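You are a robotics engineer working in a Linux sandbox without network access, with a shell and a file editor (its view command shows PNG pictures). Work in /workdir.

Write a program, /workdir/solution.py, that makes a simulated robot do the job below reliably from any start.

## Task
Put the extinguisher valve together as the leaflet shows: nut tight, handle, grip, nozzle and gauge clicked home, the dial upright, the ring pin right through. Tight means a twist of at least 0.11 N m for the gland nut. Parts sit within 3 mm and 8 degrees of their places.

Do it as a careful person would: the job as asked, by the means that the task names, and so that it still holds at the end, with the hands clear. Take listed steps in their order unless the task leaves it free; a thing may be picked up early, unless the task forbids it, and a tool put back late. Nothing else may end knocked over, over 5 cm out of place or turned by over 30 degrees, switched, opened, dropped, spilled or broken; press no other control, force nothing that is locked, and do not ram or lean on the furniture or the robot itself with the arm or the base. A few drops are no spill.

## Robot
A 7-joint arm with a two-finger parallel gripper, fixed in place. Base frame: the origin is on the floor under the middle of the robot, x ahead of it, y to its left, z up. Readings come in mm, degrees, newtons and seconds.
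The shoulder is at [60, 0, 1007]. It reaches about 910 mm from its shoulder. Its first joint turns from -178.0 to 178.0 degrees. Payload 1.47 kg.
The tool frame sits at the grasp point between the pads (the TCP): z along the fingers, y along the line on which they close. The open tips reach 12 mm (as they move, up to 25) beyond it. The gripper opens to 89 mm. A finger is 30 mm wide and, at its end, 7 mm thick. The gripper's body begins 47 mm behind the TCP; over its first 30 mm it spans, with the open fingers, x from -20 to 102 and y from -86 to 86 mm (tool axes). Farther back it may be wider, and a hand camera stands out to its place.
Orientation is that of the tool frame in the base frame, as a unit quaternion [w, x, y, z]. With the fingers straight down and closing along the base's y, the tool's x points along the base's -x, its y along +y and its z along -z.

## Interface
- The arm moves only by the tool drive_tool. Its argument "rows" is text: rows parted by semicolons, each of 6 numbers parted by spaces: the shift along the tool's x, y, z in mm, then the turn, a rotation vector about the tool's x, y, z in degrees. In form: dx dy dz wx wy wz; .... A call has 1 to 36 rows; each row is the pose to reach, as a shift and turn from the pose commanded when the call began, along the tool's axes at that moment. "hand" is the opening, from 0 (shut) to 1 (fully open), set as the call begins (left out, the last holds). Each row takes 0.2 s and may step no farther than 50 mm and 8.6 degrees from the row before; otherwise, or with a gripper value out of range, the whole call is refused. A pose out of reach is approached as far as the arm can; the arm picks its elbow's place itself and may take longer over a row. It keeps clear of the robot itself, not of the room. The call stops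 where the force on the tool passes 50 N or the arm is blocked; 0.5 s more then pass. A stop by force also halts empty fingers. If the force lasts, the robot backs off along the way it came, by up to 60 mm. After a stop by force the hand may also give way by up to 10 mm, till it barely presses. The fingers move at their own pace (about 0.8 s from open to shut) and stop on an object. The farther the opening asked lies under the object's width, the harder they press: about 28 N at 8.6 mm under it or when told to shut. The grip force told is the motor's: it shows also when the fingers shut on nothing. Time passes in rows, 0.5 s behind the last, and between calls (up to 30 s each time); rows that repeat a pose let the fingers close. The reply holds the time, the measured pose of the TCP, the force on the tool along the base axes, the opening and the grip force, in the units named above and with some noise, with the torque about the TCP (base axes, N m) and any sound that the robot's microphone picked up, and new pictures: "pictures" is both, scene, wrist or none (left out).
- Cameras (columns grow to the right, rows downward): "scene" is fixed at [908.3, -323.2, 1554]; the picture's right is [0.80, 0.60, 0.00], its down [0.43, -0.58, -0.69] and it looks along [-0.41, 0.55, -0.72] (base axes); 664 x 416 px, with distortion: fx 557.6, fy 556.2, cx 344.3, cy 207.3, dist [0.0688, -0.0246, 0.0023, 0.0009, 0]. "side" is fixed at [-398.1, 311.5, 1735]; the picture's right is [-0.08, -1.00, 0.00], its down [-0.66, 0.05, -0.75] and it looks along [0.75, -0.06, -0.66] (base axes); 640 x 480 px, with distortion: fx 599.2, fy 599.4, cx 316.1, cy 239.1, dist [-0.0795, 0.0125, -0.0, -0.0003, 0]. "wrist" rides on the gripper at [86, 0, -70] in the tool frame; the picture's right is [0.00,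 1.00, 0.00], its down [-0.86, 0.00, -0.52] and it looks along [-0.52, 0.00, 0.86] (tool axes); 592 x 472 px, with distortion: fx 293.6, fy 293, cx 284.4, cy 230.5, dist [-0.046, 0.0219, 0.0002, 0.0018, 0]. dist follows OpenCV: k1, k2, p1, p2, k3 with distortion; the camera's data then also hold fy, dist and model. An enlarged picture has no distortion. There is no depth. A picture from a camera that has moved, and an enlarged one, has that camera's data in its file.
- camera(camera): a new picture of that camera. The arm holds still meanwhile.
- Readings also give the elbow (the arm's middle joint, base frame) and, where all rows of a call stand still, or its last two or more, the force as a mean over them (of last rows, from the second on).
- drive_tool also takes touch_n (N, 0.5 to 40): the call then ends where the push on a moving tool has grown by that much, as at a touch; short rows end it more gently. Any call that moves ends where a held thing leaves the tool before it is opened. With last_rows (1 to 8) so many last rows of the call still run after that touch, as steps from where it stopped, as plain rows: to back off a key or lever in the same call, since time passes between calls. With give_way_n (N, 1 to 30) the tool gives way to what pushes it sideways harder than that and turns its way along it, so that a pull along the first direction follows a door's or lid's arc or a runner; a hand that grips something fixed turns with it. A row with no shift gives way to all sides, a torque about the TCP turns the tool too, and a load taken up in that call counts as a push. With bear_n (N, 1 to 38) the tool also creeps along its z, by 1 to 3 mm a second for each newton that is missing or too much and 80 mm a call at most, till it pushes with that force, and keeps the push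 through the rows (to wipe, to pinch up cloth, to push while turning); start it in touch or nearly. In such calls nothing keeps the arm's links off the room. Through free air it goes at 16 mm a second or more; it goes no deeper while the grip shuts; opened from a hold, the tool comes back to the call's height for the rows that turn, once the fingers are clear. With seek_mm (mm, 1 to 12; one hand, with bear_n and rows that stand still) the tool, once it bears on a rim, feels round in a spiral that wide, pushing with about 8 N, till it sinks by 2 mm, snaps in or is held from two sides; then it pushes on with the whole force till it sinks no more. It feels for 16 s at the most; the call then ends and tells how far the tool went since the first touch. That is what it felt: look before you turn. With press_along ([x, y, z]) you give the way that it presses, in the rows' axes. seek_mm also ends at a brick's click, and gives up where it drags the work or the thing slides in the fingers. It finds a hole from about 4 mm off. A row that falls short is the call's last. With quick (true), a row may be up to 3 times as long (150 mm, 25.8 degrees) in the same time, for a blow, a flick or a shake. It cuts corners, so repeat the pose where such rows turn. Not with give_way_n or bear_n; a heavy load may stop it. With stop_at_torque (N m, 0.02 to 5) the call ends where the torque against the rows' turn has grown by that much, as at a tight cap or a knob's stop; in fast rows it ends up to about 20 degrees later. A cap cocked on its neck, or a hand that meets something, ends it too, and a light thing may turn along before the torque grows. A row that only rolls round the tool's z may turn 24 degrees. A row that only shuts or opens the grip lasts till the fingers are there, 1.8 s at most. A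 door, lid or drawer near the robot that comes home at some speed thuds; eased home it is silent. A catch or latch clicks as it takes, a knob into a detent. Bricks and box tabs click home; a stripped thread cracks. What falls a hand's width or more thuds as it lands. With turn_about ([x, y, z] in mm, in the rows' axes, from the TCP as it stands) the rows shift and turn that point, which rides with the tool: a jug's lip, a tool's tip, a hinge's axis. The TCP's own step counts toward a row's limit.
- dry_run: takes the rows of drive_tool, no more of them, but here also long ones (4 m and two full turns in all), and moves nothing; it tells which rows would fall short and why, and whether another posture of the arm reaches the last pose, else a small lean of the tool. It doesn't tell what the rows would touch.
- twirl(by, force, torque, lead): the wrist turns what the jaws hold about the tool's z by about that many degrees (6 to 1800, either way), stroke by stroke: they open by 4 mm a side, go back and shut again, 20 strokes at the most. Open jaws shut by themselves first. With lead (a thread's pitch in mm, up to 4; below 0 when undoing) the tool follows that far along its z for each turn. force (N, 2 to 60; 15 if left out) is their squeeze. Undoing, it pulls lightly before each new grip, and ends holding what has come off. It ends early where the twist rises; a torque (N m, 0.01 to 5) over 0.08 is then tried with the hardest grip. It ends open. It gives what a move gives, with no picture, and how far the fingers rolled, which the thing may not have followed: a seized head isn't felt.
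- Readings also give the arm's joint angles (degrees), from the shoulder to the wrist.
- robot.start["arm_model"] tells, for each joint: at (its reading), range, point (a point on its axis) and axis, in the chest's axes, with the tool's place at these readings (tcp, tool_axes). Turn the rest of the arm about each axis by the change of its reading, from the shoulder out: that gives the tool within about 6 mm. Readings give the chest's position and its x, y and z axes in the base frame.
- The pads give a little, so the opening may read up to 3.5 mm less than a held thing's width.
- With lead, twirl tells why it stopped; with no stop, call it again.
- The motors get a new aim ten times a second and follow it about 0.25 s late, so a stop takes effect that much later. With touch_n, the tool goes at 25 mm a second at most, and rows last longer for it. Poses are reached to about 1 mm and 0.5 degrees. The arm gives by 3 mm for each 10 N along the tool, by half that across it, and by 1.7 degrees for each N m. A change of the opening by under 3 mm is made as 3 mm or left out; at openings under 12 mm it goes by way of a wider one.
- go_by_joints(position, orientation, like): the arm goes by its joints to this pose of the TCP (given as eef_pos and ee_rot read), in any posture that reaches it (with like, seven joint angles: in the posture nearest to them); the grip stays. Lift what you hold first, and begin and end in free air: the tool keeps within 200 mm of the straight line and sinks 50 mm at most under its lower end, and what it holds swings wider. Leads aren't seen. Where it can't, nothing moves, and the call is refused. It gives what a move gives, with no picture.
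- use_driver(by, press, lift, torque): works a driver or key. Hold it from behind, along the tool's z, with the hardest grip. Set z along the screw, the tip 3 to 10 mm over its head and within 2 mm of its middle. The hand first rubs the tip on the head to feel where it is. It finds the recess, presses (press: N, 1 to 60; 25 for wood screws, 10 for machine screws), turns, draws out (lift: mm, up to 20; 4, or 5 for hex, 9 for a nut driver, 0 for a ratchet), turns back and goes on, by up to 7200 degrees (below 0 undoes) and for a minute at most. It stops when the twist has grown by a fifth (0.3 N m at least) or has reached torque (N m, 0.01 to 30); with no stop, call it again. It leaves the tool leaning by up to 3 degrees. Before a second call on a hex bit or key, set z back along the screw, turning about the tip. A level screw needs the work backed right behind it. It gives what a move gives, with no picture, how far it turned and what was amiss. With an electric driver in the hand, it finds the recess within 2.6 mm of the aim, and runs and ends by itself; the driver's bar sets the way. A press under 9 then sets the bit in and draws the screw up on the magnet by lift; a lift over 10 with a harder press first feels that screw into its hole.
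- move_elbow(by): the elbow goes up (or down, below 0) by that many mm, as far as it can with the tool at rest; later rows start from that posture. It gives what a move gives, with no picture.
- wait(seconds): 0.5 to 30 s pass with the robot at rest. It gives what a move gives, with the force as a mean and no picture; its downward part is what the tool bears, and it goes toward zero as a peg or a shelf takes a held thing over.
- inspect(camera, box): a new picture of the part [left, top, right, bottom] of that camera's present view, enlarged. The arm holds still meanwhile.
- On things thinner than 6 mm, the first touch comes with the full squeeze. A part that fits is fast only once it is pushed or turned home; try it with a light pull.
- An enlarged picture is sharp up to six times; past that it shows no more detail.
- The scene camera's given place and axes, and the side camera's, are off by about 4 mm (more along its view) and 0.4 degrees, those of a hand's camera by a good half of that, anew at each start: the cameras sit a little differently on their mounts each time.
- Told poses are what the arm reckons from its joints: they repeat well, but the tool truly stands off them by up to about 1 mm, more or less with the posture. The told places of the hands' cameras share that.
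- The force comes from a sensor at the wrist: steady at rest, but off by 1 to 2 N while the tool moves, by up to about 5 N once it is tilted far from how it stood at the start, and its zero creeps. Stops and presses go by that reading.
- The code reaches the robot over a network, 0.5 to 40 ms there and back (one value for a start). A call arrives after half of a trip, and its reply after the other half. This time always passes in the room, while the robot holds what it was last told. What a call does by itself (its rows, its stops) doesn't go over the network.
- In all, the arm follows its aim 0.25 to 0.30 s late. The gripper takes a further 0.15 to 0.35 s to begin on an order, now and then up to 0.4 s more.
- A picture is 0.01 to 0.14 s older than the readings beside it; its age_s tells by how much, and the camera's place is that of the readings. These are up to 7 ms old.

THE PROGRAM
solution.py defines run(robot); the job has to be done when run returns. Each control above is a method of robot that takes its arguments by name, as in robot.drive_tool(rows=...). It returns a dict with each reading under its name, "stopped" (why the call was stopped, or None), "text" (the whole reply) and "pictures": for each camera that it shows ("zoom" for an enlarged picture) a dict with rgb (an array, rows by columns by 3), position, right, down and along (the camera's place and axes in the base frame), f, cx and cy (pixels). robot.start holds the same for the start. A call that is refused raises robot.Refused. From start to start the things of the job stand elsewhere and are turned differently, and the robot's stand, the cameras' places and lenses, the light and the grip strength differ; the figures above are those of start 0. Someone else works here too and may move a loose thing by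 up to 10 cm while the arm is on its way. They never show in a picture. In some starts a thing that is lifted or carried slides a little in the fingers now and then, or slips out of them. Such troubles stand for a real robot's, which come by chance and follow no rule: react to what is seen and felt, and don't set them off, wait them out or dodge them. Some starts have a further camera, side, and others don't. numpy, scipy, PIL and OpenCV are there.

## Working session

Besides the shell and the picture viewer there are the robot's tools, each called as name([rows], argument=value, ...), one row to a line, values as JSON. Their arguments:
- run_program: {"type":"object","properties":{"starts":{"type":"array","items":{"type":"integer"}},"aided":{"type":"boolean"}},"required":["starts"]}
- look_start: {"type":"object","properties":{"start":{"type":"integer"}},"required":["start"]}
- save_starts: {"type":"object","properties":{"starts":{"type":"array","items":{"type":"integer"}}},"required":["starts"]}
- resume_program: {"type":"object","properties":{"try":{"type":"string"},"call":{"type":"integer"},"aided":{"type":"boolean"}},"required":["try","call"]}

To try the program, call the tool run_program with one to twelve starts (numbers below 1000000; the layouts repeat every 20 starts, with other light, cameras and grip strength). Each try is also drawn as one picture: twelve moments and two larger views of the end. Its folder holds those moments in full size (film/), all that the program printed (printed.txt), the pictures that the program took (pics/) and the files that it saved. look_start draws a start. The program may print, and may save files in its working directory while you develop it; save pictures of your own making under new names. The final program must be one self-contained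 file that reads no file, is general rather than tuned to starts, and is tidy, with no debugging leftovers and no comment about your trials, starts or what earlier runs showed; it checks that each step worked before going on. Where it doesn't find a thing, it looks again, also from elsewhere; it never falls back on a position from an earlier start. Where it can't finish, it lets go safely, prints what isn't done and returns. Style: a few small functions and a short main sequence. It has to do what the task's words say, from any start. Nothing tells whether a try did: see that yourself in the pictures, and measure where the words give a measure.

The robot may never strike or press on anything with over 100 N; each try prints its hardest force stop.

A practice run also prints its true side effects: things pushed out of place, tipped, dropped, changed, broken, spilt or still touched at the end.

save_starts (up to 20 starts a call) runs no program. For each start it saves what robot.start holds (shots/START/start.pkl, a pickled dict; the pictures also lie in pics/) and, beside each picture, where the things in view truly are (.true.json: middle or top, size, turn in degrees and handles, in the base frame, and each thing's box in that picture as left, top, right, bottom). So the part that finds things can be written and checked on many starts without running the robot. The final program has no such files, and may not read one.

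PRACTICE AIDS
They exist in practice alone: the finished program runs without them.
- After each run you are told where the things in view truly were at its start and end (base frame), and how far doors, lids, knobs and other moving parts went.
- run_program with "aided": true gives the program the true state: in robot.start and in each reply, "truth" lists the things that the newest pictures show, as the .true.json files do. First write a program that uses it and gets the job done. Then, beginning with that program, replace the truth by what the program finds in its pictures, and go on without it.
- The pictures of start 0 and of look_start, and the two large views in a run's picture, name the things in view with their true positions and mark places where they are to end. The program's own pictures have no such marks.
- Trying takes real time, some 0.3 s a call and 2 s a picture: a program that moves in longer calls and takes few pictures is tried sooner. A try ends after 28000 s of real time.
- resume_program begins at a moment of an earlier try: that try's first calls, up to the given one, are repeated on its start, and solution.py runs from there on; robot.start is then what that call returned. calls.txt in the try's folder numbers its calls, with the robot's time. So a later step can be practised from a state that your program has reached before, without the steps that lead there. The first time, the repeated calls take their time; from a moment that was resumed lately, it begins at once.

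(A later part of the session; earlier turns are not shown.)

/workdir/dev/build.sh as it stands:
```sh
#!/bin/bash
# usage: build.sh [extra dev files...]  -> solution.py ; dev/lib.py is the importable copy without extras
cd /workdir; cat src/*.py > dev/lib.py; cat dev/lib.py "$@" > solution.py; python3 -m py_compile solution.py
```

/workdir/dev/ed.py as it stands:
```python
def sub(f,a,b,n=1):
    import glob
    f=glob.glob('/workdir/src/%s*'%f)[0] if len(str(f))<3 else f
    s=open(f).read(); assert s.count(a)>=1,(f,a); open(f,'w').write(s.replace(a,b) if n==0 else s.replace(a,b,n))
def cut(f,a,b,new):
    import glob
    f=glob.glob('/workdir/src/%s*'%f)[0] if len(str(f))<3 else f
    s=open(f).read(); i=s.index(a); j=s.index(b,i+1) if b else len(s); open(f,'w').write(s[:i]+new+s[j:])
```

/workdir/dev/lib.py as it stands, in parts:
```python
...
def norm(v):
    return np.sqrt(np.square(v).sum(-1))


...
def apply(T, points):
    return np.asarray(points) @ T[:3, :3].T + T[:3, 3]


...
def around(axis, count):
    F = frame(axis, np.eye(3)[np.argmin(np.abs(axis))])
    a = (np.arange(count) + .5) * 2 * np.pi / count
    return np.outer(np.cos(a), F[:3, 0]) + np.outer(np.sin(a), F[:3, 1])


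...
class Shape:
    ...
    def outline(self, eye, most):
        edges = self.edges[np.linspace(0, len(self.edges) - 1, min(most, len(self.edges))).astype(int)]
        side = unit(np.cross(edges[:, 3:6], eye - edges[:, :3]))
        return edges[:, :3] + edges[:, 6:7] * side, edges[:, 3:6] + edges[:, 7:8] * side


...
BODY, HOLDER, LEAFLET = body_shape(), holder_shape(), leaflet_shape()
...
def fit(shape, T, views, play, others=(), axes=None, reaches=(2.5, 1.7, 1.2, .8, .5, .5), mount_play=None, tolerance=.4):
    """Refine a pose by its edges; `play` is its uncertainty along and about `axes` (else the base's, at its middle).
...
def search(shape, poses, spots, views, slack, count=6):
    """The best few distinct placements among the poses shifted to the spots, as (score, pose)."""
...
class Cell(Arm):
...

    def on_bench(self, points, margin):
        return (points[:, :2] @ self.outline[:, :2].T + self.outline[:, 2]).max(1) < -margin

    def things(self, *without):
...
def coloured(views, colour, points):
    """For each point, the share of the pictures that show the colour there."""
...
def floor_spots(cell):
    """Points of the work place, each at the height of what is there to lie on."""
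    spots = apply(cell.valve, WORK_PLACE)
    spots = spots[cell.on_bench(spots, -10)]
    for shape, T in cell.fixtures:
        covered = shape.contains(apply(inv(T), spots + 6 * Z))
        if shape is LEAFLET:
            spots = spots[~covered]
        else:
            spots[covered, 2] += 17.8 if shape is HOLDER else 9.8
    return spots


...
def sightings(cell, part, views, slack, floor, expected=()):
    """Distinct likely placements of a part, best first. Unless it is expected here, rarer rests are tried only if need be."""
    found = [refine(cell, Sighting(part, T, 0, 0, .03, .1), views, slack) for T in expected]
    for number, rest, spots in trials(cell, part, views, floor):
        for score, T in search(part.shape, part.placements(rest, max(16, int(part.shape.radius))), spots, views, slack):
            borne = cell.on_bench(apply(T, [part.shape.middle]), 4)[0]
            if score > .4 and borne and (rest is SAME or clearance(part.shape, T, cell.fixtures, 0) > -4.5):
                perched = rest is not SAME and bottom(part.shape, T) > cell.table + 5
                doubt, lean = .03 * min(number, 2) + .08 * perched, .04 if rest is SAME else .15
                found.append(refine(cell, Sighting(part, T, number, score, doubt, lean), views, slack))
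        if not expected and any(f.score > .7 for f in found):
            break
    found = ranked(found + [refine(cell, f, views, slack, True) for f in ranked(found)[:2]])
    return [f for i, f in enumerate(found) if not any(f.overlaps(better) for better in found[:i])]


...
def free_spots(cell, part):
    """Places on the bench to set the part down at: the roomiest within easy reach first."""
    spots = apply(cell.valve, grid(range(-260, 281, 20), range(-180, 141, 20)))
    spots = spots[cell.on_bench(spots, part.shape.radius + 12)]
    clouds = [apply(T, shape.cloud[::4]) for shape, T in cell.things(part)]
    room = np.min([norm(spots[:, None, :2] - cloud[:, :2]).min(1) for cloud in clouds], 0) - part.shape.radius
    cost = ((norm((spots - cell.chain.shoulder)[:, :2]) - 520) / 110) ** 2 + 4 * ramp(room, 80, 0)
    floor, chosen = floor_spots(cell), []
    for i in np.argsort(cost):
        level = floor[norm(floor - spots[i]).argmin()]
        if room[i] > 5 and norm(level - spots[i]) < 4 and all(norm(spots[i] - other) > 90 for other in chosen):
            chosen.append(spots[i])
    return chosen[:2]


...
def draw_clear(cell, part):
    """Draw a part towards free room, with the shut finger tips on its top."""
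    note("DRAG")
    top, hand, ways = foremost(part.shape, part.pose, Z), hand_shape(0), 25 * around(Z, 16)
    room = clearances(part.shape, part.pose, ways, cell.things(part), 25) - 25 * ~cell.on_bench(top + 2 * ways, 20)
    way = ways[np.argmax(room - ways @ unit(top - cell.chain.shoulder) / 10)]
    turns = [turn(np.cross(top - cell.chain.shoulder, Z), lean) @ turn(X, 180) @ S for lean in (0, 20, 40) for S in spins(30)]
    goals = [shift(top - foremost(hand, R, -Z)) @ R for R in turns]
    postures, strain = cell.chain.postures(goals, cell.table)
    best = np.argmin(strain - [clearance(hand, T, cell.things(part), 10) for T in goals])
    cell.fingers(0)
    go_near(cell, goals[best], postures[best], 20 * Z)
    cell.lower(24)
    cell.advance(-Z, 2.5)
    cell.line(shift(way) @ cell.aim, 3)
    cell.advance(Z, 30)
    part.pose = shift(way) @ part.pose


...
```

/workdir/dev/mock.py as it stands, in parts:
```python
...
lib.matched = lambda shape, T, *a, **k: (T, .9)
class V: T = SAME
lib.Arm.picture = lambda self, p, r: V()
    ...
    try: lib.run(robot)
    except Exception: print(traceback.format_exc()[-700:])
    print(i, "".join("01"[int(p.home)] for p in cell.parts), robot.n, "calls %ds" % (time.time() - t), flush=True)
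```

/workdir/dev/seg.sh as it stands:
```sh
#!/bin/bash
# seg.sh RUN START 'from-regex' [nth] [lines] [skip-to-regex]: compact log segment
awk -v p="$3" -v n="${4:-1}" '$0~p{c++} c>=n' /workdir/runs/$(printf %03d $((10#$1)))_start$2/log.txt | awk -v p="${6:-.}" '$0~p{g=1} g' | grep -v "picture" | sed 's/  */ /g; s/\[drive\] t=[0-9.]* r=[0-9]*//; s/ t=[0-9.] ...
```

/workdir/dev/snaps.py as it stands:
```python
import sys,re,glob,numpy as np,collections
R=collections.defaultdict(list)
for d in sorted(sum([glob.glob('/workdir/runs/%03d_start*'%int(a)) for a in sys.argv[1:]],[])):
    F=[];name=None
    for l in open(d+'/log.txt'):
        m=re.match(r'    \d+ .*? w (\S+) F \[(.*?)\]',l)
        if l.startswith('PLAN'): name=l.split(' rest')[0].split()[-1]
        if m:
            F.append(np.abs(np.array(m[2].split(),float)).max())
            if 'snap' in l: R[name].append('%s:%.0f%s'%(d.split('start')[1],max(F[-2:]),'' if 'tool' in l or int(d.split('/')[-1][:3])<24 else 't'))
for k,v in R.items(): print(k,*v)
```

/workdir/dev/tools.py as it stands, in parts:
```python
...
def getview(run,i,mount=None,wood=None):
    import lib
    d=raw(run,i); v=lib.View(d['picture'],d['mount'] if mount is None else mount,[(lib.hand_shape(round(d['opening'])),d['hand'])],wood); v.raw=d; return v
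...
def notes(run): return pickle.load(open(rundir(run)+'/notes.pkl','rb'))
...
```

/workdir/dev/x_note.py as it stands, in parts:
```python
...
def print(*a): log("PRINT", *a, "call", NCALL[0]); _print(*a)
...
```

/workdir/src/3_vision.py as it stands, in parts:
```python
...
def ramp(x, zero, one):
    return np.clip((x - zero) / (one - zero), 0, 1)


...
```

```bash
cd /workdir; grep -n "on_bench" src/* dev/t*.py dev/tools.py dev/mock.py | cut -c1-170; cat > /tmp/e1.py <<'EOF'
from ed import *
sub(6, '''    def on_bench(self, points, margin):
        return (points[:, :2] @ self.outline[:, :2].T + self.outline[:, 2]).max(1) < -margin
''', '''    def from_edge(self, points):
        """How far inside the bench's outline the points lie."""
        return -(points[..., :2] @ self.outline[:, :2].T + self.outline[:, 2]).max(-1)
''')
sub(7, 'spots[cell.on_bench(spots, -10)]', 'spots[cell.from_edge(spots) > -10]')
sub(7, 'cell.on_bench(apply(T, [part.shape.middle]), 4)[0]', 'cell.from_edge(apply(T, part.shape.middle)) > 4')
sub(8, 'spots[cell.on_bench(spots, part.shape.radius + 12)]', 'spots[cell.from_edge(spots) > part.shape.radius + 12]')
sub(8, '''    cost = ((norm((spots - cell.chain.shoulder)[:, :2]) - 520) / 110) ** 2 + 4 * ramp(room, 80, 0)
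''', '''    reach = norm((spots - cell.chain.shoulder)[:, :2])
    cost = ((reach - 520) / 110) ** 2 + 4 * ramp(room, 80, 0) + 2 * ramp(cell.from_edge(spots), 110, 30)
''')
sub(9, '25 * ~cell.on_bench(top + 2 * ways, 20)', '25 * (cell.from_edge(top + 2 * ways) < 20)')
EOF
dev/py /tmp/e1.py; bash dev/build.sh dev/x_log.py dev/x_note.py; (dev/py dev/mock.py 12 4 6 8 v tips 2>&1 | cut -c1-160 | grep -v "True [0-4]") & (dev/py dev/mock.py 9 10 11 13 v 2>&1 | cut -c1-160| grep -v "True [0-4]"); wait
```

```text
src/6_cell.py:39:    def on_bench(self, points, margin):
src/7_find.py:87:    spots = spots[cell.on_bench(spots, -10)]
src/7_find.py:141:            borne = cell.on_bench(apply(T, [part.shape.middle]), 4)[0]
src/8_plan.py:65:    spots = spots[cell.on_bench(spots, part.shape.radius + 12)]
src/9_job.py:72:    room = clearances(part.shape, part.pose, ways, cell.things(part), 25) - 25 * ~cell.on_bench(top + 2 * ways, 20)
 line 1653, in run
    install(cell, part)
    ~~~~~~~^^^^^^^^^^^^
  File "/workdir/dev/lib.py", line 1632, in install
    advance_part(cell, part)
    ~~~~~~~~~~~~^^^^^^^^^^^^
  File "/workdir/dev/lib.py", line 1620, in advance_part
    check_seat(cell, part)
    ~~~~~~~~~~^^^^^^^^^^^^
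  File "/workdir/dev/lib.py", line 1600, in check_seat
    rim_bare = coloured(views, "bright", apply(cell.valve, 10 * around(Z, 24) + 99 * Z)).mean() < .05
               ~~~~~~~~^^^^^^^^^^^^^^^^^^^^^^^^^^^^^^^^^^^^^^^^^^^^^^^^^^^^^^^^^^^^^^^^^
  File "/workdir/dev/lib.py", line 1121, in coloured
    seen = view.read(view.clear, points)
           ^^^^^^^^^
AttributeError: 'V' object has no attribute 'read'

9 00000000 22 calls 1s
 line 1653, in run
    install(cell, part)
    ~~~~~~~^^^^^^^^^^^^
  File "/workdir/dev/lib.py", line 1632, in install
    advance_part(cell, part)
    ~~~~~~~~~~~~^^^^^^^^^^^^
  File "/workdir/dev/lib.py", line 1620, in advance_part
    check_seat(cell, part)
    ~~~~~~~~~~^^^^^^^^^^^^
  File "/workdir/dev/lib.py", line 1600, in check_seat
    rim_bare = coloured(views, "bright", apply(cell.valve, 10 * around(Z, 24) + 99 * Z)).mean() < .05
               ~~~~~~~~^^^^^^^^^^^^^^^^^^^^^^^^^^^^^^^^^^^^^^^^^^^^^^^^^^^^^^^^^^^^^^^^^
  File "/workdir/dev/lib.py", line 1121, in coloured
    seen = view.read(view.clear, points)
           ^^^^^^^^^
AttributeError: 'V' object has no attribute 'read'

10 00000000 22 calls 1s
 line 1653, in run
    install(cell, part)
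    ~~~~~~~^^^^^^^^^^^^
  File "/workdir/dev/lib.py", line 1632, in install
    advance_part(cell, part)
    ~~~~~~~~~~~~^^^^^^^^^^^^
  File "/workdir/dev/lib.py", line 1620, in advance_part
    check_seat(cell, part)
    ~~~~~~~~~~^^^^^^^^^^^^
  File "/workdir/dev/lib.py", line 1600, in check_seat
    rim_bare = coloured(views, "bright", apply(cell.valve, 10 * around(Z, 24) + 99 * Z)).mean() < .05
               ~~~~~~~~^^^^^^^^^^^^^^^^^^^^^^^^^^^^^^^^^^^^^^^^^^^^^^^^^^^^^^^^^^^^^^^^^
  File "/workdir/dev/lib.py", line 1121, in coloured
    seen = view.read(view.clear, points)
           ^^^^^^^^^
AttributeError: 'V' object has no attribute 'read'

11 00000000 22 calls 1s
 line 1653, in run
    install(cell, part)
    ~~~~~~~^^^^^^^^^^^^
  File "/workdir/dev/lib.py", line 1632, in install
    advance_part(cell, part)
    ~~~~~~~~~~~~^^^^^^^^^^^^
  File "/workdir/dev/lib.py", line 1620, in advance_part
    check_seat(cell, part)
    ~~~~~~~~~~^^^^^^^^^^^^
  File "/workdir/dev/lib.py", line 1600, in check_seat
    rim_bare = coloured(views, "bright", apply(cell.valve, 10 * around(Z, 24) + 99 * Z)).mean() < .05
               ~~~~~~~~^^^^^^^^^^^^^^^^^^^^^^^^^^^^^^^^^^^^^^^^^^^^^^^^^^^^^^^^^^^^^^^^^
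  File "/workdir/dev/lib.py", line 1121, in coloured
    seen = view.read(view.clear, points)
           ^^^^^^^^^
AttributeError: 'V' object has no attribute 'read'

13 00000000 23 calls 1s
  plan spring False 14.4(0,0)
 line 1653, in run
    install(cell, part)
    ~~~~~~~^^^^^^^^^^^^
  File "/workdir/dev/lib.py", line 1632, in install
    advance_part(cell, part)
    ~~~~~~~~~~~~^^^^^^^^^^^^
  File "/workdir/dev/lib.py", line 1620, in advance_part
    check_seat(cell, part)
    ~~~~~~~~~~^^^^^^^^^^^^
  File "/workdir/dev/lib.py", line 1600, in check_seat
    rim_bare = coloured(views, "bright", apply(cell.valve, 10 * around(Z, 24) + 99 * Z)).mean() < .05
               ~~~~~~~~^^^^^^^^^^^^^^^^^^^^^^^^^^^^^^^^^^^^^^^^^^^^^^^^^^^^^^^^^^^^^^^^^
  File "/workdir/dev/lib.py", line 1121, in coloured
    seen = view.read(view.clear, points)
           ^^^^^^^^^
AttributeError: 'V' object has no attribute 'read'

12 00000000 46 calls 13s
 line 1653, in run
    install(cell, part)
    ~~~~~~~^^^^^^^^^^^^
  File "/workdir/dev/lib.py", line 1632, in install
    advance_part(cell, part)
    ~~~~~~~~~~~~^^^^^^^^^^^^
  File "/workdir/dev/lib.py", line 1620, in advance_part
    check_seat(cell, part)
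    ~~~~~~~~~~^^^^^^^^^^^^
  File "/workdir/dev/lib.py", line 1600, in check_seat
    rim_bare = coloured(views, "bright", apply(cell.valve, 10 * around(Z, 24) + 99 * Z)).mean() < .05
               ~~~~~~~~^^^^^^^^^^^^^^^^^^^^^^^^^^^^^^^^^^^^^^^^^^^^^^^^^^^^^^^^^^^^^^^^^
  File "/workdir/dev/lib.py", line 1121, in coloured
    seen = view.read(view.clear, points)
           ^^^^^^^^^
AttributeError: 'V' object has no attribute 'read'

4 00000000 22 calls 1s
 line 1653, in run
    install(cell, part)
    ~~~~~~~^^^^^^^^^^^^
  File "/workdir/dev/lib.py", line 1632, in install
    advance_part(cell, part)
    ~~~~~~~~~~~~^^^^^^^^^^^^
  File "/workdir/dev/lib.py", line 1620, in advance_part
    check_seat(cell, part)
    ~~~~~~~~~~^^^^^^^^^^^^
  File "/workdir/dev/lib.py", line 1600, in check_seat
    rim_bare = coloured(views, "bright", apply(cell.valve, 10 * around(Z, 24) + 99 * Z)).mean() < .05
               ~~~~~~~~^^^^^^^^^^^^^^^^^^^^^^^^^^^^^^^^^^^^^^^^^^^^^^^^^^^^^^^^^^^^^^^^^
  File "/workdir/dev/lib.py", line 1121, in coloured
    seen = view.read(view.clear, points)
           ^^^^^^^^^
AttributeError: 'V' object has no attribute 'read'

6 00000000 22 calls 1s
 line 1653, in run
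    install(cell, part)
    ~~~~~~~^^^^^^^^^^^^
  File "/workdir/dev/lib.py", line 1632, in install
    advance_part(cell, part)
    ~~~~~~~~~~~~^^^^^^^^^^^^
  File "/workdir/dev/lib.py", line 1620, in advance_part
    check_seat(cell, part)
    ~~~~~~~~~~^^^^^^^^^^^^
  File "/workdir/dev/lib.py", line 1600, in check_seat
    rim_bare = coloured(views, "bright", apply(cell.valve, 10 * around(Z, 24) + 99 * Z)).mean() < .05
               ~~~~~~~~^^^^^^^^^^^^^^^^^^^^^^^^^^^^^^^^^^^^^^^^^^^^^^^^^^^^^^^^^^^^^^^^^
  File "/workdir/dev/lib.py", line 1121, in coloured
    seen = view.read(view.clear, points)
           ^^^^^^^^^
AttributeError: 'V' object has no attribute 'read'

8 00000000 22 calls 1s
```

```bash
cd /workdir; sed -i 's/^class V: T = SAME/class V: T = SAME\nlib.coloured = lambda *a: np.zeros(1)/' dev/mock.py; sed -i 's/print(traceback.format_exc()\[-700:\])/print(traceback.format_exc()[-300:])/' dev/mock.py; cat > dev/t28.py <<'EOF'
from tools import *
from lib import *
import glob,re
o=''
for d in sorted(glob.glob('/workdir/runs/0[23]*_start*')):
    m=re.search(r'(\d+)_start(\d+)',d); r=(int(m[1]),int(m[2]))
    try: N=notes(r)
    except Exception: continue
    for n in N:
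        if n['what']=='final' and n['part']==0:
            try: v=getview(r,n['pic'],None,n['wood'])
            except Exception as e: continue
            T=fit(BODY,n['valve'],[v],(1.3,1.3,1.3,.2,.2,.3))[0]
            o+='%s %.2f; '%(r,coloured([v],'bright',apply(T,10*around(Z,24)+99*Z)).mean())
print(o)
EOF
(dev/py dev/t28.py; dev/py dev/mock.py 12 4 6 8 v tips 2>&1 | cut -c1-160 | grep -v "True [0-4]") & (dev/py dev/mock.py 9 10 11 13 v 2>&1 | cut -c1-160| grep -v "True [0-4]") > /tmp/a.txt; wait; cat /tmp/a.txt
```

```text
(23, 0) 0.00; (23, 2) 0.00; (23, 5) 0.00; (24, 0) 0.00; (24, 13) 0.00; (24, 18) 0.00; (24, 2) 0.00; (24, 3) 0.00; (24, 3) 0.00; (24, 5) 0.00; (27, 1) 0.00; (27, 12) 0.00; (27, 13) 0.00; (27, 14) 0.00; (27, 18) 0.00; (27, 7) 0.00; (30, 1) 0.00; (30, 12) 0.00; (30, 13) 0.00; (30, 14) 0.00; (30, 18) 0.00; (30, 7) 0.25; 
  plan spring False 14.4(0,0)
  plan handle False 5.3(35,54)
  plan nozzle False 12.4(3,4)
12 11111111 323 calls 39s
  plan handle False 4.5(47,42)
4 11111111 296 calls 16s
  plan handle False 5.5(35,54)
6 11111111 280 calls 16s
  plan handle False 5.1(48,42)
  plan gauge True 6.2(45,79)
  plan nozzle True 5.1(15,24)
8 11111111 279 calls 16s
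  plan handle False 11.3(0,0)
  plan handle False 4.2(55,35)
9 11111111 279 calls 17s
  plan handle False 7.9(19,69)
10 11111111 240 calls 14s
  plan handle False 4.2(55,35)
11 11111111 236 calls 15s
  plan handle False 6.1(42,48)
  plan gauge False 14.5(44,45)
  plan gauge False 7.7(60,30)
  plan nozzle False 12.5(15,4)
13 11111111 324 calls 48s
```

run_program(starts=[4,6,8,9,10,11], aided=true)

```text
start 4: the program ran to its end; ended at 792 s after 428 calls; force stops 0; side effects: none; picture: runs/031_start4/film.png
truly, at the start (base frame, mm): valve spring middle [645.0, -178.0, 762.0], turned 61.0 degrees; valve stem middle [464.0, -183.0, 772.0], turned -22.0 degrees; ring pin middle [575.0, -297.0, 791.0], turned -90.0 degrees; gland nut middle [512.0, -234.0, 758.0], turned 166.0 degrees; carrying handle middle [673.0, -49.0, 769.0], turned 160.0 degrees; squeeze grip middle [517.0, 16.0, 758.0], turned -37.0 degrees; pressure gauge middle [741.0, -469.0, 762.0], turned -30.0 degrees; nozzle middle [548.0, -443.0, 759.0], turned 61.0 degrees; valve parts holder middle [513.0, -328.0, 762.0], turned -90.0 degrees
truly, at the end (base frame, mm): valve spring middle [588.0, -185.0, 826.0], turned 39.0 degrees; valve stem middle [588.0, -185.0, 851.0], turned -7.0 degrees; ring pin middle [576.0, -173.0, 870.0], turned -90.0 degrees; gland nut middle [587.0, -185.0, 848.0], turned 169.0 degrees; carrying handle middle [587.0, -152.0, 855.0], turned -90.0 degrees; squeeze grip middle [587.0, -155.0, 882.0], turned -90.0 degrees; pressure gauge middle [555.0, -185.0, 811.0], turned -90.0 degrees; nozzle middle [587.0, -233.0, 811.0], turned -178.0 degrees; valve parts holder middle [513.0, -328.0, 763.0], turned -90.0 degrees
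the grip was not gripped properly; trying again

start 6: the program ran to its end; ended at 835 s after 449 calls; force stops 0; side effects: none; picture: runs/031_start6/film.png
truly, at the start (base frame, mm): valve spring middle [334.0, 139.0, 762.0], turned 5.0 degrees; valve stem middle [658.0, 201.0, 772.0], turned -153.0 degrees; ring pin middle [552.0, 148.0, 791.0], turned -40.0 degrees; gland nut middle [432.0, 124.0, 758.0], turned -151.0 degrees; carrying handle middle [430.0, 399.0, 769.0], turned 168.0 degrees; squeeze grip middle [344.0, 223.0, 758.0], turned -21.0 degrees; pressure gauge middle [563.0, 243.0, 762.0], turned 158.0 degrees; nozzle middle [623.0, 24.0, 759.0], turned 164.0 degrees; valve parts holder middle [535.0, 80.0, 762.0], turned -40.0 degrees; tap bonnet middle [680.0, -20.0, 759.0], turned 135.0 degrees
truly, at the end (base frame, mm): valve spring middle [440.0, 249.0, 826.0], turned 31.0 degrees; valve stem middle [440.0, 250.0, 851.0], turned -138.0 degrees; ring pin middle [424.0, 250.0, 870.0], turned -43.0 degrees; gland nut middle [440.0, 249.0, 848.0], turned -131.0 degrees; carrying handle middle [417.0, 272.0, 855.0], turned -45.0 degrees; squeeze grip middle [419.0, 270.0, 882.0], turned -45.0 degrees; pressure gauge middle [417.0, 226.0, 811.0], turned -45.0 degrees; nozzle middle [474.0, 214.0, 811.0], turned 41.0 degrees; valve parts holder middle [535.0, 81.0, 763.0], turned -41.0 degrees; tap bonnet middle [680.0, -20.0, 759.0], turned 135.0 degrees

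start 8: the program ran to its end; ended at 818 s after 425 calls; force stops 0; side effects: none; picture: runs/031_start8/film.png
truly, at the start (base frame, mm): valve spring middle [619.0, 224.0, 762.0], turned -170.0 degrees; valve stem middle [590.0, 54.0, 772.0], turned -176.0 degrees; ring pin middle [677.0, 57.0, 791.0], turned -45.0 degrees; gland nut middle [464.0, 63.0, 758.0], turned 144.0 degrees; carrying handle middle [447.0, 270.0, 769.0], turned -16.0 degrees; squeeze grip middle [359.0, 163.0, 758.0], turned -154.0 degrees; pressure gauge middle [739.0, 101.0, 762.0], turned -62.0 degrees; nozzle middle [722.0, -64.0, 759.0], turned -167.0 degrees; leaflet middle [736.0, 331.0, 883.0], turned -46.0 degrees
truly, at the end (base frame, mm): valve spring middle [546.0, 143.0, 826.0], turned -67.0 degrees; valve stem middle [546.0, 143.0, 851.0], turned -71.0 degrees; ring pin middle [530.0, 143.0, 870.0], turned -46.0 degrees; gland nut middle [546.0, 143.0, 848.0], turned 175.0 degrees; carrying handle middle [523.0, 166.0, 855.0], turned -45.0 degrees; squeeze grip middle [525.0, 164.0, 882.0], turned -45.0 degrees; pressure gauge middle [523.0, 120.0, 811.0], turned -45.0 degrees; nozzle middle [580.0, 108.0, 811.0], turned 43.0 degrees; leaflet middle [736.0, 331.0, 883.0], turned -46.0 degrees

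start 9: the program ran to its end; ended at 838 s after 447 calls; force stops 0; side effects: none; picture: runs/031_start9/film.png
truly, at the start (base frame, mm): valve spring middle [491.0, 258.0, 762.0], turned 177.0 degrees; valve stem middle [662.0, 299.0, 772.0], turned 115.0 degrees; ring pin middle [715.0, 176.0, 791.0], turned -46.0 degrees; gland nut middle [527.0, 182.0, 758.0], turned 163.0 degrees; carrying handle middle [498.0, 417.0, 769.0], turned 122.0 degrees; squeeze grip middle [424.0, 297.0, 758.0], turned -167.0 degrees; pressure gauge middle [847.0, 81.0, 762.0], turned -23.0 degrees; nozzle middle [759.0, 56.0, 759.0], turned 94.0 degrees; valve parts holder middle [692.0, 110.0, 762.0], turned -46.0 degrees
truly, at the end (base frame, mm): valve spring middle [581.0, 249.0, 826.0], turned 34.0 degrees; valve stem middle [582.0, 249.0, 851.0], turned 115.0 degrees; ring pin middle [565.0, 250.0, 870.0], turned 135.0 degrees; gland nut middle [581.0, 249.0, 848.0], turned -167.0 degrees; carrying handle middle [558.0, 272.0, 855.0], turned -45.0 degrees; squeeze grip middle [560.0, 270.0, 882.0], turned -45.0 degrees; pressure gauge middle [559.0, 226.0, 811.0], turned -45.0 degrees; nozzle middle [615.0, 214.0, 812.0], turned -156.0 degrees; valve parts holder middle [692.0, 110.0, 763.0], turned -46.0 degrees

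start 10: the program ran to its end; ended at 900 s after 496 calls; force stops 0; side effects: none; picture: runs/031_start10/film.png
truly, at the start (base frame, mm): valve spring middle [356.0, 322.0, 762.0], turned 168.0 degrees; valve stem middle [494.0, 344.0, 772.0], turned -56.0 degrees; ring pin middle [565.0, 192.0, 791.0], turned -40.0 degrees; gland nut middle [374.0, 166.0, 758.0], turned -42.0 degrees; carrying handle middle [385.0, 408.0, 769.0], turned 147.0 degrees; squeeze grip middle [286.0, 263.0, 758.0], turned -169.0 degrees; pressure gauge middle [744.0, 139.0, 762.0], turned 136.0 degrees; nozzle middle [619.0, 55.0, 759.0], turned 159.0 degrees; valve parts holder middle [549.0, 124.0, 762.0], turned -40.0 degrees; leaflet middle [616.0, 437.0, 883.0], turned -44.0 degrees; tap bonnet middle [680.0, -20.0, 759.0], turned 135.0 degrees; tap bonnet middle [730.0, 30.0, 759.0], turned 135.0 degrees; tap bonnet middle [779.0, 79.0, 759.0], turned 135.0 degrees; tap plunger middle [733.0, -59.0, 773.0], turned 135.0 degrees
truly, at the end (base frame, mm): valve spring middle [440.0, 249.0, 826.0], turned 76.0 degrees; valve stem middle [440.0, 249.0, 851.0], turned -71.0 degrees; ring pin middle [423.0, 250.0, 870.0], turned -45.0 degrees; gland nut middle [440.0, 249.0, 848.0], turned -12.0 degrees; carrying handle middle [417.0, 272.0, 855.0], turned -45.0 degrees; squeeze grip middle [419.0, 270.0, 882.0], turned -45.0 degrees; pressure gauge middle [417.0, 226.0, 811.0], turned -45.0 degrees; nozzle middle [474.0, 214.0, 811.0], turned 40.0 degrees; valve parts holder middle [549.0, 124.0, 763.0], turned -40.0 degrees; leaflet middle [616.0, 437.0, 883.0], turned -44.0 degrees; tap bonnet middle [680.0, -20.0, 759.0], turned 135.0 degrees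; tap bonnet middle [730.0, 30.0, 759.0], turned 135.0 degrees; tap bonnet middle [779.0, 79.0, 759.0], turned 135.0 degrees; tap plunger middle [733.0, -59.0, 773.0], turned 135.0 degrees
the handle is no longer where it was; trying again

start 11: the program ran to its end; ended at 1062 s after 563 calls; force stops 0; side effects: none; picture: runs/031_start11/film.png
truly, at the start (base frame, mm): valve spring middle [520.0, 323.0, 762.0], turned -112.0 degrees; valve stem middle [434.0, 205.0, 772.0], turned -11.0 degrees; ring pin middle [536.0, 198.0, 791.0], turned -45.0 degrees; gland nut middle [302.0, 182.0, 758.0], turned -157.0 degrees; carrying handle middle [317.0, 426.0, 769.0], turned 70.0 degrees; squeeze grip middle [247.0, 303.0, 758.0], turned 132.0 degrees; pressure gauge middle [585.0, 231.0, 762.0], turned -47.0 degrees; nozzle middle [549.0, 47.0, 759.0], turned -92.0 degrees; leaflet middle [656.0, 439.0, 883.0], turned -31.0 degrees
truly, at the end (base frame, mm): valve spring middle [405.0, 284.0, 826.0], turned -95.0 degrees; valve stem middle [405.0, 284.0, 851.0], turned -145.0 degrees; ring pin middle [388.0, 285.0, 870.0], turned -46.0 degrees; gland nut middle [404.0, 284.0, 848.0], turned -148.0 degrees; carrying handle middle [381.0, 307.0, 855.0], turned -45.0 degrees; squeeze grip middle [383.0, 305.0, 882.0], turned -45.0 degrees; pressure gauge middle [382.0, 262.0, 811.0], turned -45.0 degrees; nozzle middle [439.0, 250.0, 810.0], turned 43.0 degrees; leaflet middle [656.0, 439.0, 883.0], turned -31.0 degrees
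the gland nut is no longer where it was; trying again
the grip did not go in; trying again
the grip did not go in; trying again
```

```bash
cd /workdir; python3 dev/odd.py 031 | cut -c1-170 | grep -v "final nut.*4\.[0-9]\]"; python3 dev/snaps.py 031 | cut -c1-220
```

```text
== 031_start4
  left 9.9 call 100 stem
  left 4.7 call 134 nut
  left 9.9 call 202 handle
  PRINT the grip was not gripped properly call 232
  left 7.5 call 332 gauge
  left 6.0 call 377 nozzle
  END calls 428 real 668 s cpu 72 s rss 208 home 11111111
== 031_start6
  left 10.4 call 198 handle
  left 7.1 call 307 gauge
  tips at 0.9 call 338
  left 8.1 call 382 nozzle
  left 7.0 call 394 nozzle
  END calls 449 real 702 s cpu 69 s rss 222 home 11111111
== 031_start8
  left 42.0 call 275 pin
  left 6.0 call 312 gauge
  left 7.0 call 358 nozzle
  left 7.0 call 370 nozzle
  END calls 425 real 663 s cpu 70 s rss 208 home 11111111
== 031_start9
  left 4.4 call 76 spring
  PLAN handle rest 0 STOPOVER 11.3 w 45.7 tilts [0, 0] at [-178. 60. 18.] call 161
  inhand pin p64 0.70 moved [-0.1 -0. -0.7] turn [-0.5 0.1 0.] err [-0.2 -3.1 0.7] tilt 90/89
  left 4.9 call 340 gauge
  left 6.8 call 386 nozzle
  left 6.4 call 398 nozzle
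  END calls 447 real 728 s cpu 77 s rss 208 home 11111111
== 031_start10
  PLAN handle rest 1 STOPOVER 12.5 w 45.7 tilts [19, 69] at [-152. 74. 19.] call 157
  pregrasp handle p47 0.04 moved [-0. -0. 0.] turn [0. -0. 0.1] err [-43.4 -63.3 0.1] tilt 0/0
  PRINT the handle is no longer where it was call 185
  left 10.3 call 208 handle
  left 5.9 call 322 gauge
  tips at 1.6 call 350
  left 9.0 call 394 nozzle
  left 8.1 call 406 nozzle
  final nozzle p79 0.93 moved [3.8 -1. 0.] turn [-3. 0.3 -0.] err [0.7 -0.7 1.] tilt 90/90
  tips at 4.7 call 448
  END calls 496 real 752 s cpu 77 s rss 206 home 11111111
== 031_start11
  pregrasp nut p35 0.01 moved [0. -0. 0.] turn [0. -0. 0.] err [-51.5 -6.9 0.3] tilt 0/0
  PRINT the gland nut is no longer where it was call 119
  REFUSED 130 go_by_joints was refused: it found no way there; nothing moved from q [54.6 -20.2 10.1 142.6 -7. 76.3 134.5] {'position': array([76.88, 30
  final nut p55 0.92 moved [-0. 0.1 4.] turn [0. -0.1 0.] err [-0. -0.1 1.7] tilt 0/0
  left 10.1 call 248 handle
  left 8.4 call 286 grip
  inhand grip p72 0.69 moved [-0.8 0.1 -0.8] turn [0. 0.2 -0.1] err [1.1 -0.1 -2.9] tilt 8/0
  PRINT the grip did not go in call 318
  inhand grip p73 0.73 moved [0.7 -1.2 -0.9] turn [0. -0.8 -0.1] err [0.1 -0.3 -2.2] tilt 9/1
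  pregrasp grip p76 0.88 moved [-0.3 0.2 -0.1] turn [-0. 0. 0.1] err [0.1 -0. 0.3] tilt 0/4
  PRINT the grip did not go in call 369
  left 7.3 call 399 grip
  inhand pin p89 0.92 moved [0. 0. -0.3] turn [0.1 0. -0.] err [0.4 -2.8 -0.1] tilt 90/90
  left 6.8 call 473 gauge
  left 6.7 call 516 nozzle
  END calls 562 real 872 s cpu 96 s rss 226 home 11111111
handle 10:20 11:15 4:23 6:26 8:17 9:22
grip 10:26 11:30 4:23 6:18 8:24 9:21
gauge 10:31t 11:25 4:24 6:35t 8:28 9:27
nozzle 10:32t 11:22 4:18 6:17 8:19 9:16
```

```bash
cd /workdir; W=135 dev/seg.sh 31 11 'PLAN grip' 1 120 | grep -v go_by | head -100; W=135 dev/seg.sh 31 4 'PLAN grip' 1 14
```

```text
PLAN grip rest 0 SEAT 3.3 w 27.8 tilts [0, 0] at [-125 -98 8] call 269
 270  [-52.4 -103.1 137.7] w 36.9 F [-0.3 -0.3 0.3] | [-125 -97 8] 0/132.0 
 271  [-51.9 -103.4 183.6] w 36.9 F [-0.6 -0.3 0.3] | [-125 -97 8] 0/132.0 
 273  [-95.7 -100.6 81.8] w 36.9 F [-0.7 0.3 0.5] | [-125 -97 8] 0/132.0 
 pregrasp grip p70 0.74 moved [0 0.3 0] turn [-0 -0 1] err [0.3 0.6 0] tilt 0/0
 275  [-95.8 -99.9 66.1] w 36.9 F [-0.4 0 0.2] | [-125 -97 8] 0/132.0 
 276  [-95.9 -100 36.3] w 36.9 F [-0.4 -0.1 0.4] | [-125 -97 8] 0/132.0 
 277  [-95.9 -100 36.3] w 27.9 F [-0.5 0.1 0.7] | [-126 -98 8] 0/131.0 
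 278  [-94.9 -99.4 61.7] w 27.9 F [-0.6 0 0.1] | [-124 -98 33] 0/131.0 tool [29.2 -0.6 28.8] 
 279  [-95.8 -100.4 186.7] w 27.9 F [-0.5 0.4 0.2] | [-125 -99 158] 0/131.0 tool [29.1 -0.2 28.8] 
 281  [0.8 1.7 176] w 27.9 F [-0.6 0 0.4] | [-28 2 147] 0/136.0 tool [29.2 -0.1 29] 
 282  [0.9 1.8 176.1] w 27.9 F [-0.4 0.1 0.4] | [-28 2 147] 0/135.0 tool [29.3 -0.2 29.1] 
 inhand grip p71 0.66 moved [0.2 -0.2 0.1] turn [-0 0 0.1] err [-0.2 -0 -0.8] tilt 0/0
 host p71 0.00 moved [-0 -0 -0.2] turn [-0 0 -0]
 284  [0.9 1.8 176.1] w 27.9 F [-0.3 0 0.3] | [-28 2 147] 0/135.0 tool [29.3 -0.2 29.1] 
 285  [0.3 -0.4 175.8] w 27.9 F [-0.6 0.1 0.1] | [-29 -1 147] 0/135.0 tool [29.3 -0.3 28.9] 
 286  [0.2 -0.6 168.5] w 27.9 F [-0.6 -0.4 1.2] | [-29 -1 140] 0/135.0 tool [29.2 -0 28.6] st 6
 left 8.4 call 286
 287  [-1.9 -0.1 160.2] w 27.9 F [-0.7 -1.4 5.6] | [-30 0 130] 6/135.0 tool [28.5 0.1 29.7] st 3: it sank and bears again, or is held f
 288  [-1.7 0.1 160.2] w 27.9 F [-0.6 -0.2 1.2] | [-30 0 130] 6/135.0 tool [28.6 -0.2 29.7] st 3
 left 0.6 call 288
 289  [-1.7 0.3 160.2] w 27.9 F [-0.9 -1.5 4.3] | [-30 0 130] 7/135.0 tool [28.6 -0.4 29.7] 
 290  [-1.9 0.7 160] w 27.9 F [-1.3 -3.7 9.7] | [-30 1 129] 7/135.0 tool [29.4 -0.1 30.3] 
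 291  [-2 0.6 159.9] w 27.9 F [-1.5 -2.9 12.5] | [-30 1 129] 7/135.0 tool [29.3 -0.1 30.2] 
 292  [-2 0.6 159.9] w 27.9 F [-1.9 -2.2 16.3] | [-30 1 129] 7/135.0 tool [29.3 -0 30.2] 
 293  [-2.6 0.6 159.5] w 27.9 F [-2.4 -3.1 19.3] | [-30 1 127] 10/135.0 tool [28.8 -0.3 31.8] 
 294  [-2.7 0.5 159.5] w 27.9 F [-3.2 -2.1 22] | [-30 1 127] 10/135.0 tool [28.8 -0.2 31.7] 
 295  [-2.6 0.6 159.5] w 27.9 F [-3.5 -4.5 27.3] | [-30 2 127] 10/135.0 tool [28.1 0.4 31.8] 
 296  [-2.7 0.5 159.5] w 27.9 F [-3.7 -3.4 29.9] | [-30 2 126] 10/135.0 tool [28.2 0.3 32.7] 
 297  [-2.7 0.3 159.4] w 27.9 F [-3.9 -2.6 34.1] | [-30 1 126] 10/135.0 tool [28.8 -0.3 32.6] 
 298  [-2.7 0.4 159.3] w 27.9 F [-3.9 -3.9 37.6] | [-30 2 126] 10/135.0 tool [28.1 0.2 32.5] 
 299  [-2.9 0.3 159.3] w 27.9 F [-4.3 -2.9 40.3] | [-30 2 126] 10/135.0 tool [28 0.3 32.4] 
 300  [-2.8 0.2 159.4] w 27.9 F [-0.8 -0.3 1.7] | [-30 1 127] 10/135.0 tool [28.8 -0.3 31.5] 
 pressed 0.1 call 300
 301  [-2.3 0.6 174.7] w 27.9 F [-0.6 0.4 0.2] | [-30 2 142] 10/135.0 tool [28.6 0 31.8] 
 302  [-0.3 0.8 175.9] w 27.9 F [-0.4 -0.1 0.2] | [-29 1 144] 8/135.0 tool [28.8 -0.1 32] 
 inhand grip p72 0.69 moved [-0.8 0.1 -0.8] turn [0 0.2 -0.1] err [1.1 -0.1 -2.9] tilt 8/0
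 host p72 0.00 moved [-0 -0.2 -0.3] turn [-0 -0 -0]
 304  [0.5 -0 176.7] w 27.9 F [-0.3 0 0.2] | [-28 0 145] 8/135.0 tool [28.8 -0.1 31.8] 
 305  [0.3 0.4 160.4] w 27.9 F [-0.5 -0.4 1.2] | [-28 1 129] 8/135.0 tool [28 0.2 31.4] st 9
 left -0.5 call 305
 306  [0.4 0.8 160.3] w 27.9 F [-0.7 -1.4 4.1] | [-28 1 129] 8/135.0 tool [28.1 -0.5 31.3] 
 307  [0.3 0.9 160.2] w 27.9 F [-1.1 -2.2 8.4] | [-28 2 128] 8/135.0 tool [28.8 -0 32.1] 
 308  [0.3 0.9 160.2] w 27.9 F [-1.4 -4.1 12.3] | [-28 2 128] 8/135.0 tool [28.9 0.1 32.1] 
 309  [0.2 0.9 160.1] w 27.9 F [-0.7 -1.5 15.7] | [-28 2 128] 8/135.0 tool [28.9 -0 31.9] 
 310  [0.1 0.8 160] w 27.9 F [-0.8 -3.2 19.5] | [-28 2 128] 9/135.0 tool [28.8 0 31.8] 
 311  [0 0.9 159.8] w 27.9 F [-1.5 -2.5 23.4] | [-28 2 127] 9/135.0 tool [28.9 -0 32.5] 
 312  [-0 0.8 159.7] w 27.9 F [-2.6 -2.9 26.8] | [-28 2 127] 10/135.0 tool [28.8 -0 32.3] 
 313  [-0.3 0.8 159.7] w 27.9 F [-1.9 -2.6 29.8] | [-28 2 127] 10/135.0 tool [28.6 -0.1 32.3] 
 314  [-0.3 0.8 159.7] w 27.9 F [-3.2 -3.8 34.9] | [-28 2 127] 10/135.0 tool [28.6 -0.1 32.3] 
 315  [-0.3 0.7 159.7] w 27.9 F [-2.3 -3.8 37.9] | [-28 2 127] 10/135.0 tool [28.6 0 32.3] 
 316  [-0.4 0.5 159.8] w 27.9 F [-2.8 -3.2 42.1] | [-28 2 127] 10/135.0 tool [28.6 0 32.3] 
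 317  [-0.3 0.4 159.9] w 27.9 F [-1.2 -0.6 1.6] | [-28 2 127] 10/135.0 tool [28.7 0.2 32.4] 
 pressed -0.7 call 317
 318  [-0 1.3 176.5] w 27.9 F [-0.6 0 0.4] | [-28 2 144] 10/135.0 tool [28.3 -0 32] 
PRINT the grip did not go in; trying again call 318
 319  [-0.2 0.8 188.8] w 27.9 F [-0.4 -0.1 0.2] | [-28 2 156] 10/135.0 tool [28.1 0.4 32.3] 
 321  [-187.5 33.2 59.4] w 27.9 F [-0.4 0 0.4] | [-199 59 27] 9/70.0 tool [28.2 0 32.3] 
 inhand grip p73 0.73 moved [0.7 -1.2 -0.9] turn [0 -0.8 -0.1] err [0.1 -0.3 -2.2] tilt 9/1
 323  [-187.5 33.9 58] w 27.9 F [-0.2 0.4 0.6] | [-199 60 26] 8/70.0 tool [28.3 0.3 32.5] 
 324  [-187.7 33.9 43.2] w 27.9 F [-0.2 0.4 0.5] | [-200 61 13] 5/70.0 tool [29.2 0.2 30.6] st 7
 325  [-187.9 34.7 42.8] w 27.9 F [-0.3 0.3 1.3] | [-201 61 13] 5/70.0 tool [29.3 -0.4 30.3] st 2
 326  [-187.9 34.2 42.6] w 36.3 F [-0.3 0.3 0.8] | [-200 59 8] 0/70.0 
 327  [-187.7 33.5 83.1] w 36.3 F [-0.1 -0.1 0.5] | [-200 59 8] 0/70.0 
CHECKPOINT grip 327
 328  [-187.2 33.2 129.3] w 36.3 F [-0.7 0.1 0.4] | [-200 59 8] 0/70.0 
 330  [-231 10.4 145.5] w 88.8 F [-0.6 0.2 0.6] | [-200 59 8] 0/70.0 
PLAN grip rest 0 SEAT 3.6 w 27.8 tilts [4, 0] at [-200 59 8] call 333
 334  [-145.7 38.8 145.5] w 36.9 F [-0.6 -0 0.7] | [-200 59 8] 0/70.0 
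 336  [-185 28.1 79.5] w 36.9 F [-0.2 -0.1 0.8] | [-200 59 8] 0/70.0 
 pregrasp grip p76 0.88 moved [-0.3 0.2 -0.1] turn [-0 0 0.1] err [0.1 -0 0.3] tilt 0/4
 338  [-185.9 29.2 64.4] w 36.9 F [-0.4 -0.1 1.2] | [-200 59 8] 0/70.0 
 339  [-186 31.9 34.1] w 36.9 F [-0.6 0.1 1] | [-200 59 8] 0/70.0 
 340  [-186.8 31.1 34.3] w 27.9 F [-0.4 -0 0.8] | [-200 59 8] 0/70.0 
 341  [-186.5 30.9 59.2] w 27.9 F [-0.1 0 0.4] | [-200 59 33] 0/70.0 tool [29.3 -0.5 28.7] 
 342  [-186.8 31.5 188.8] w 27.9 F [-0.1 0 0.1] | [-199 60 163] 0/70.0 tool [29.1 0.5 28.2] 
 344  [-0.6 0.1 176.8] w 27.9 F [-0.3 0 0.3] | [-30 0 149] 4/135.0 tool [28.9 -0.1 28.1] 
 345  [-0.6 0 176.9] w 27.9 F [-0.4 -0 0.4] | [-30 0 149] 4/135.0 tool [28.9 0 28.2] 
 inhand grip p77 0.88 moved [-0.9 -0.5 0.2] turn [-0.1 1 0.3] err [1 0.4 0.7] tilt 4/1
 host p77 0.00 moved [-0 -0.2 -0.1] turn [-0 0 -0]
 347  [-0.3 0.1 176.8] w 27.9 F [-0.2 -0.2 0.2] | [-30 0 148] 5/135.0 tool [29.8 -0.2 28.5] 
 348  [-0.1 -0.1 177.9] w 27.9 F [-0.3 -0.1 0.3] | [-29 1 149] 5/135.0 tool [29.3 0.7 28.7] 
 349  [-0.1 0.5 159.5] w 27.9 F [-0.6 -0.4 1.1] | [-29 1 131] 5/135.0 tool [29.3 -0 28.2] st 9
 left -1.6 call 349
 350  [-0.1 0.6 159.5] w 27.9 F [-0.8 -1.7 4.4] | [-29 1 131] 5/135.0 tool [29.4 -0.1 28.1] 
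 351  [-0.1 1.1 159.4] w 27.9 F [-1.2 -3.8 9.7] | [-28 2 130] 6/135.0 tool [28.8 0.1 28.9] 
 352  [-0.3 0.9 159.4] w 27.9 F [-0.6 -1.9 11.8] | [-28 2 130] 6/135.0 tool [28.7 0.1 28.9] 
 353  [-0.3 0.9 159.4] w 27.9 F [-1.8 -2.9 16.6] | [-28 2 130] 6/135.0 tool [28.8 0.2 28.8] 
 354  [-0.3 1 158.7] w 27.9 F [-1.1 -2.8 18.8] | [-28 2 129] 7/135.0 tool [28.8 -0.1 29.1] 
 355  [-0.5 0.8 157.9] w 27.9 F [-2.2 -2.5 21] | [-28 2 128] 8/135.0 tool [28.6 -0 29.3] 
 356  [-0.4 0.6 157.9] w 27.9 F [-0.3 -0.1 0.4] | [-29 1 128] 8/135.0 tool [29.4 -0.5 29.3] 
 pressed -3.0 call 356
 357  [0.2 0.8 177.2] w 27.9 F [-0.6 -0.1 0.1] | [-28 2 147] 9/135.0 tool [29.3 -0 29.6] 
 358  [0.9 0.3 176.8] w 27.9 F [-0.2 -0.1 0.1] | [-28 1 147] 8/135.0 tool [29.1 0.3 29.4] 
 inhand grip p78 0.91 moved [0.4 -0 -0.5] turn [-0 -0.6 0] err [0.5 0.8 0.1] tilt 8/1
 host p78 0.00 moved [-0 0.1 -0.1] turn [0 0 -0]
 360  [0.9 0.4 176.8] w 27.9 F [-0.4 -0.1 0.2] | [-28 0 147] 8/135.0 tool [29.5 -0.5 29.7] 
 361  [0.1 0.6 177.9] w 27.9 F [-0.5 -0.1 0.3] | [-29 1 149] 7/135.0 tool [29.2 0 28.9] 
 362  [-0.4 1.2 158.8] w 27.9 F [-0.5 -0.5 1.6] | [-29 1 130] 7/135.0 tool [28.7 -0.6 28.8] st 9
 left -2.5 call 362
PLAN grip rest 0 SEAT 2.6 w 27.8 tilts [0, 0] at [-201 -70 8] call 224
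 225  [-152 -107.4 149.4] w 37.2 F [-0.7 -0 -0.4] | [-201 -70 8] 0/-37.0 
 226 [go_by] [-183.7 -47.1 130.1] w 37.2 F [-0.2 0.1 -0.3] | [-201 -70 8] 0/-37.0 
 227  [-183.7 -46.4 80.8] w 37.2 F [0 -0 -0.3] | [-201 -70 8] 0/-37.0 
 pregrasp grip p53 0.90 moved [0.6 0.1 -0] turn [0 0 0.1] err [-0.6 0.4 0.4] tilt 0/0
 229  [-183.8 -46.8 65.7] w 37.2 F [-0.3 -0.2 -0.4] | [-224 -123 8] 0/-36.0 
 230  [-183.1 -46.1 36.3] w 37.2 F [-0.3 0.1 -0.4] | [-228 -133 8] 0/-36.0 
 231  [-183.1 -46.1 36.3] w 0.0 F [-0.3 0.1 -0.3] | [-228 -133 8] 0/-36.0 
 232  [-183.1 -46.1 36.3] w 36.8 F [-0.4 0 -0.3] | [-228 -133 8] 0/-36.0 
PRINT the grip was not gripped properly; trying again call 232
 233  [-182.9 -46.6 71] w 36.8 F [-0.1 0.1 -0.5] | [-228 -133 8] 0/-36.0 
CHECKPOINT grip 233
 234  [-183.1 -46.4 129.8] w 36.8 F [-0.5 0 -0.5] | [-228 -133 8] 0/-36.0 
 235 [go_by] [-247.5 -111.7 149.2] w 36.8 F [-0.2 0.4 -0.3] | [-228 -133 8] 0/-36.0 
```

```bash
cd /workdir; cat dev/e15.py | head -30; ls runs/031_start11/c_*; sed -n 280,287p runs/031_start11/calls.txt | cut -c1-200
```

```text
EXTRA = False
def run(robot):
    cell = restore(robot, "/workdir/runs/027_start1/c_230.pkl")
    part = cell.parts[4]; way = -Z
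    everything = part.holds
    for xc, tz in ((-16, 12), (-12, 12), (-4, 12), (-8, 12), (-8, 10.5)):
      with suppress(Trouble):
        groups = [g for g in everything if g.seats and g.grasp[2, 2] < -.999]
        part.holds = []
        for g in groups:
            target = np.array([xc, 0, tz + tip_reach(27.8)])
            part.holds.append(replace(g, shifts=apply(inv(g.grasp), target)[None], costs=np.zeros(1)))
        locate(cell, part)
        here, seat = Site(cell, part, part.pose), Site(cell, part, cell.valve @ part.seat)
        part.plan = best_hold(here, seat, True); note("plan", part); take(cell, part)
        log("grasp", xc, tz, "force", cell.reading["grip_force"])
        go_near(cell, part.plan.poses[1] @ inv(cell.in_hand), part.plan.postures[1], -part.lead * way)
        goal = line_up(cell, part, way)
        cell.home_in(shift(1.3 * cell.valve[:3, 1]) @ cell.T)
        idle = cell.force; t0 = np.array(cell.reading["torque"]); cell.clicked = False
        cell.advance(way, 20, touch_n=4)
        z0 = cell.T[2, 3]
        for k in range(16):
            if cell.clicked or cell.T[2, 3] < z0 - 2.2: break
            load = cell.force - idle; aside = .2 * load
            cell.line(shift(2 * way + aside - aside @ way * way) @ cell.aim, rest=2)
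            log("   torque", (cell.valve[:3, :3].T @ (np.array(cell.reading["torque"]) - t0)).round(3), cell.reading["grip_force"])
        cell.line(cell.T)
        if cell.clicked: return let_go(cell)
runs/031_start11/c_107.pkl
runs/031_start11/c_119.pkl
runs/031_start11/c_189.pkl
runs/031_start11/c_201.pkl
runs/031_start11/c_227.pkl
runs/031_start11/c_262.pkl
runs/031_start11/c_327.pkl
runs/031_start11/c_379.pkl
runs/031_start11/c_417.pkl
runs/031_start11/c_448.pkl
runs/031_start11/c_494.pkl
runs/031_start11/c_52.pkl
runs/031_start11/c_80.pkl
280 595.1 s go_by_joints
281 596.9 s drive_tool
282 597.9 s drive_tool
283 597.9 s inspect
284 599.0 s drive_tool
285 600.0 s drive_tool
286 601.7 s drive_tool
287 604.6 s drive_tool
```

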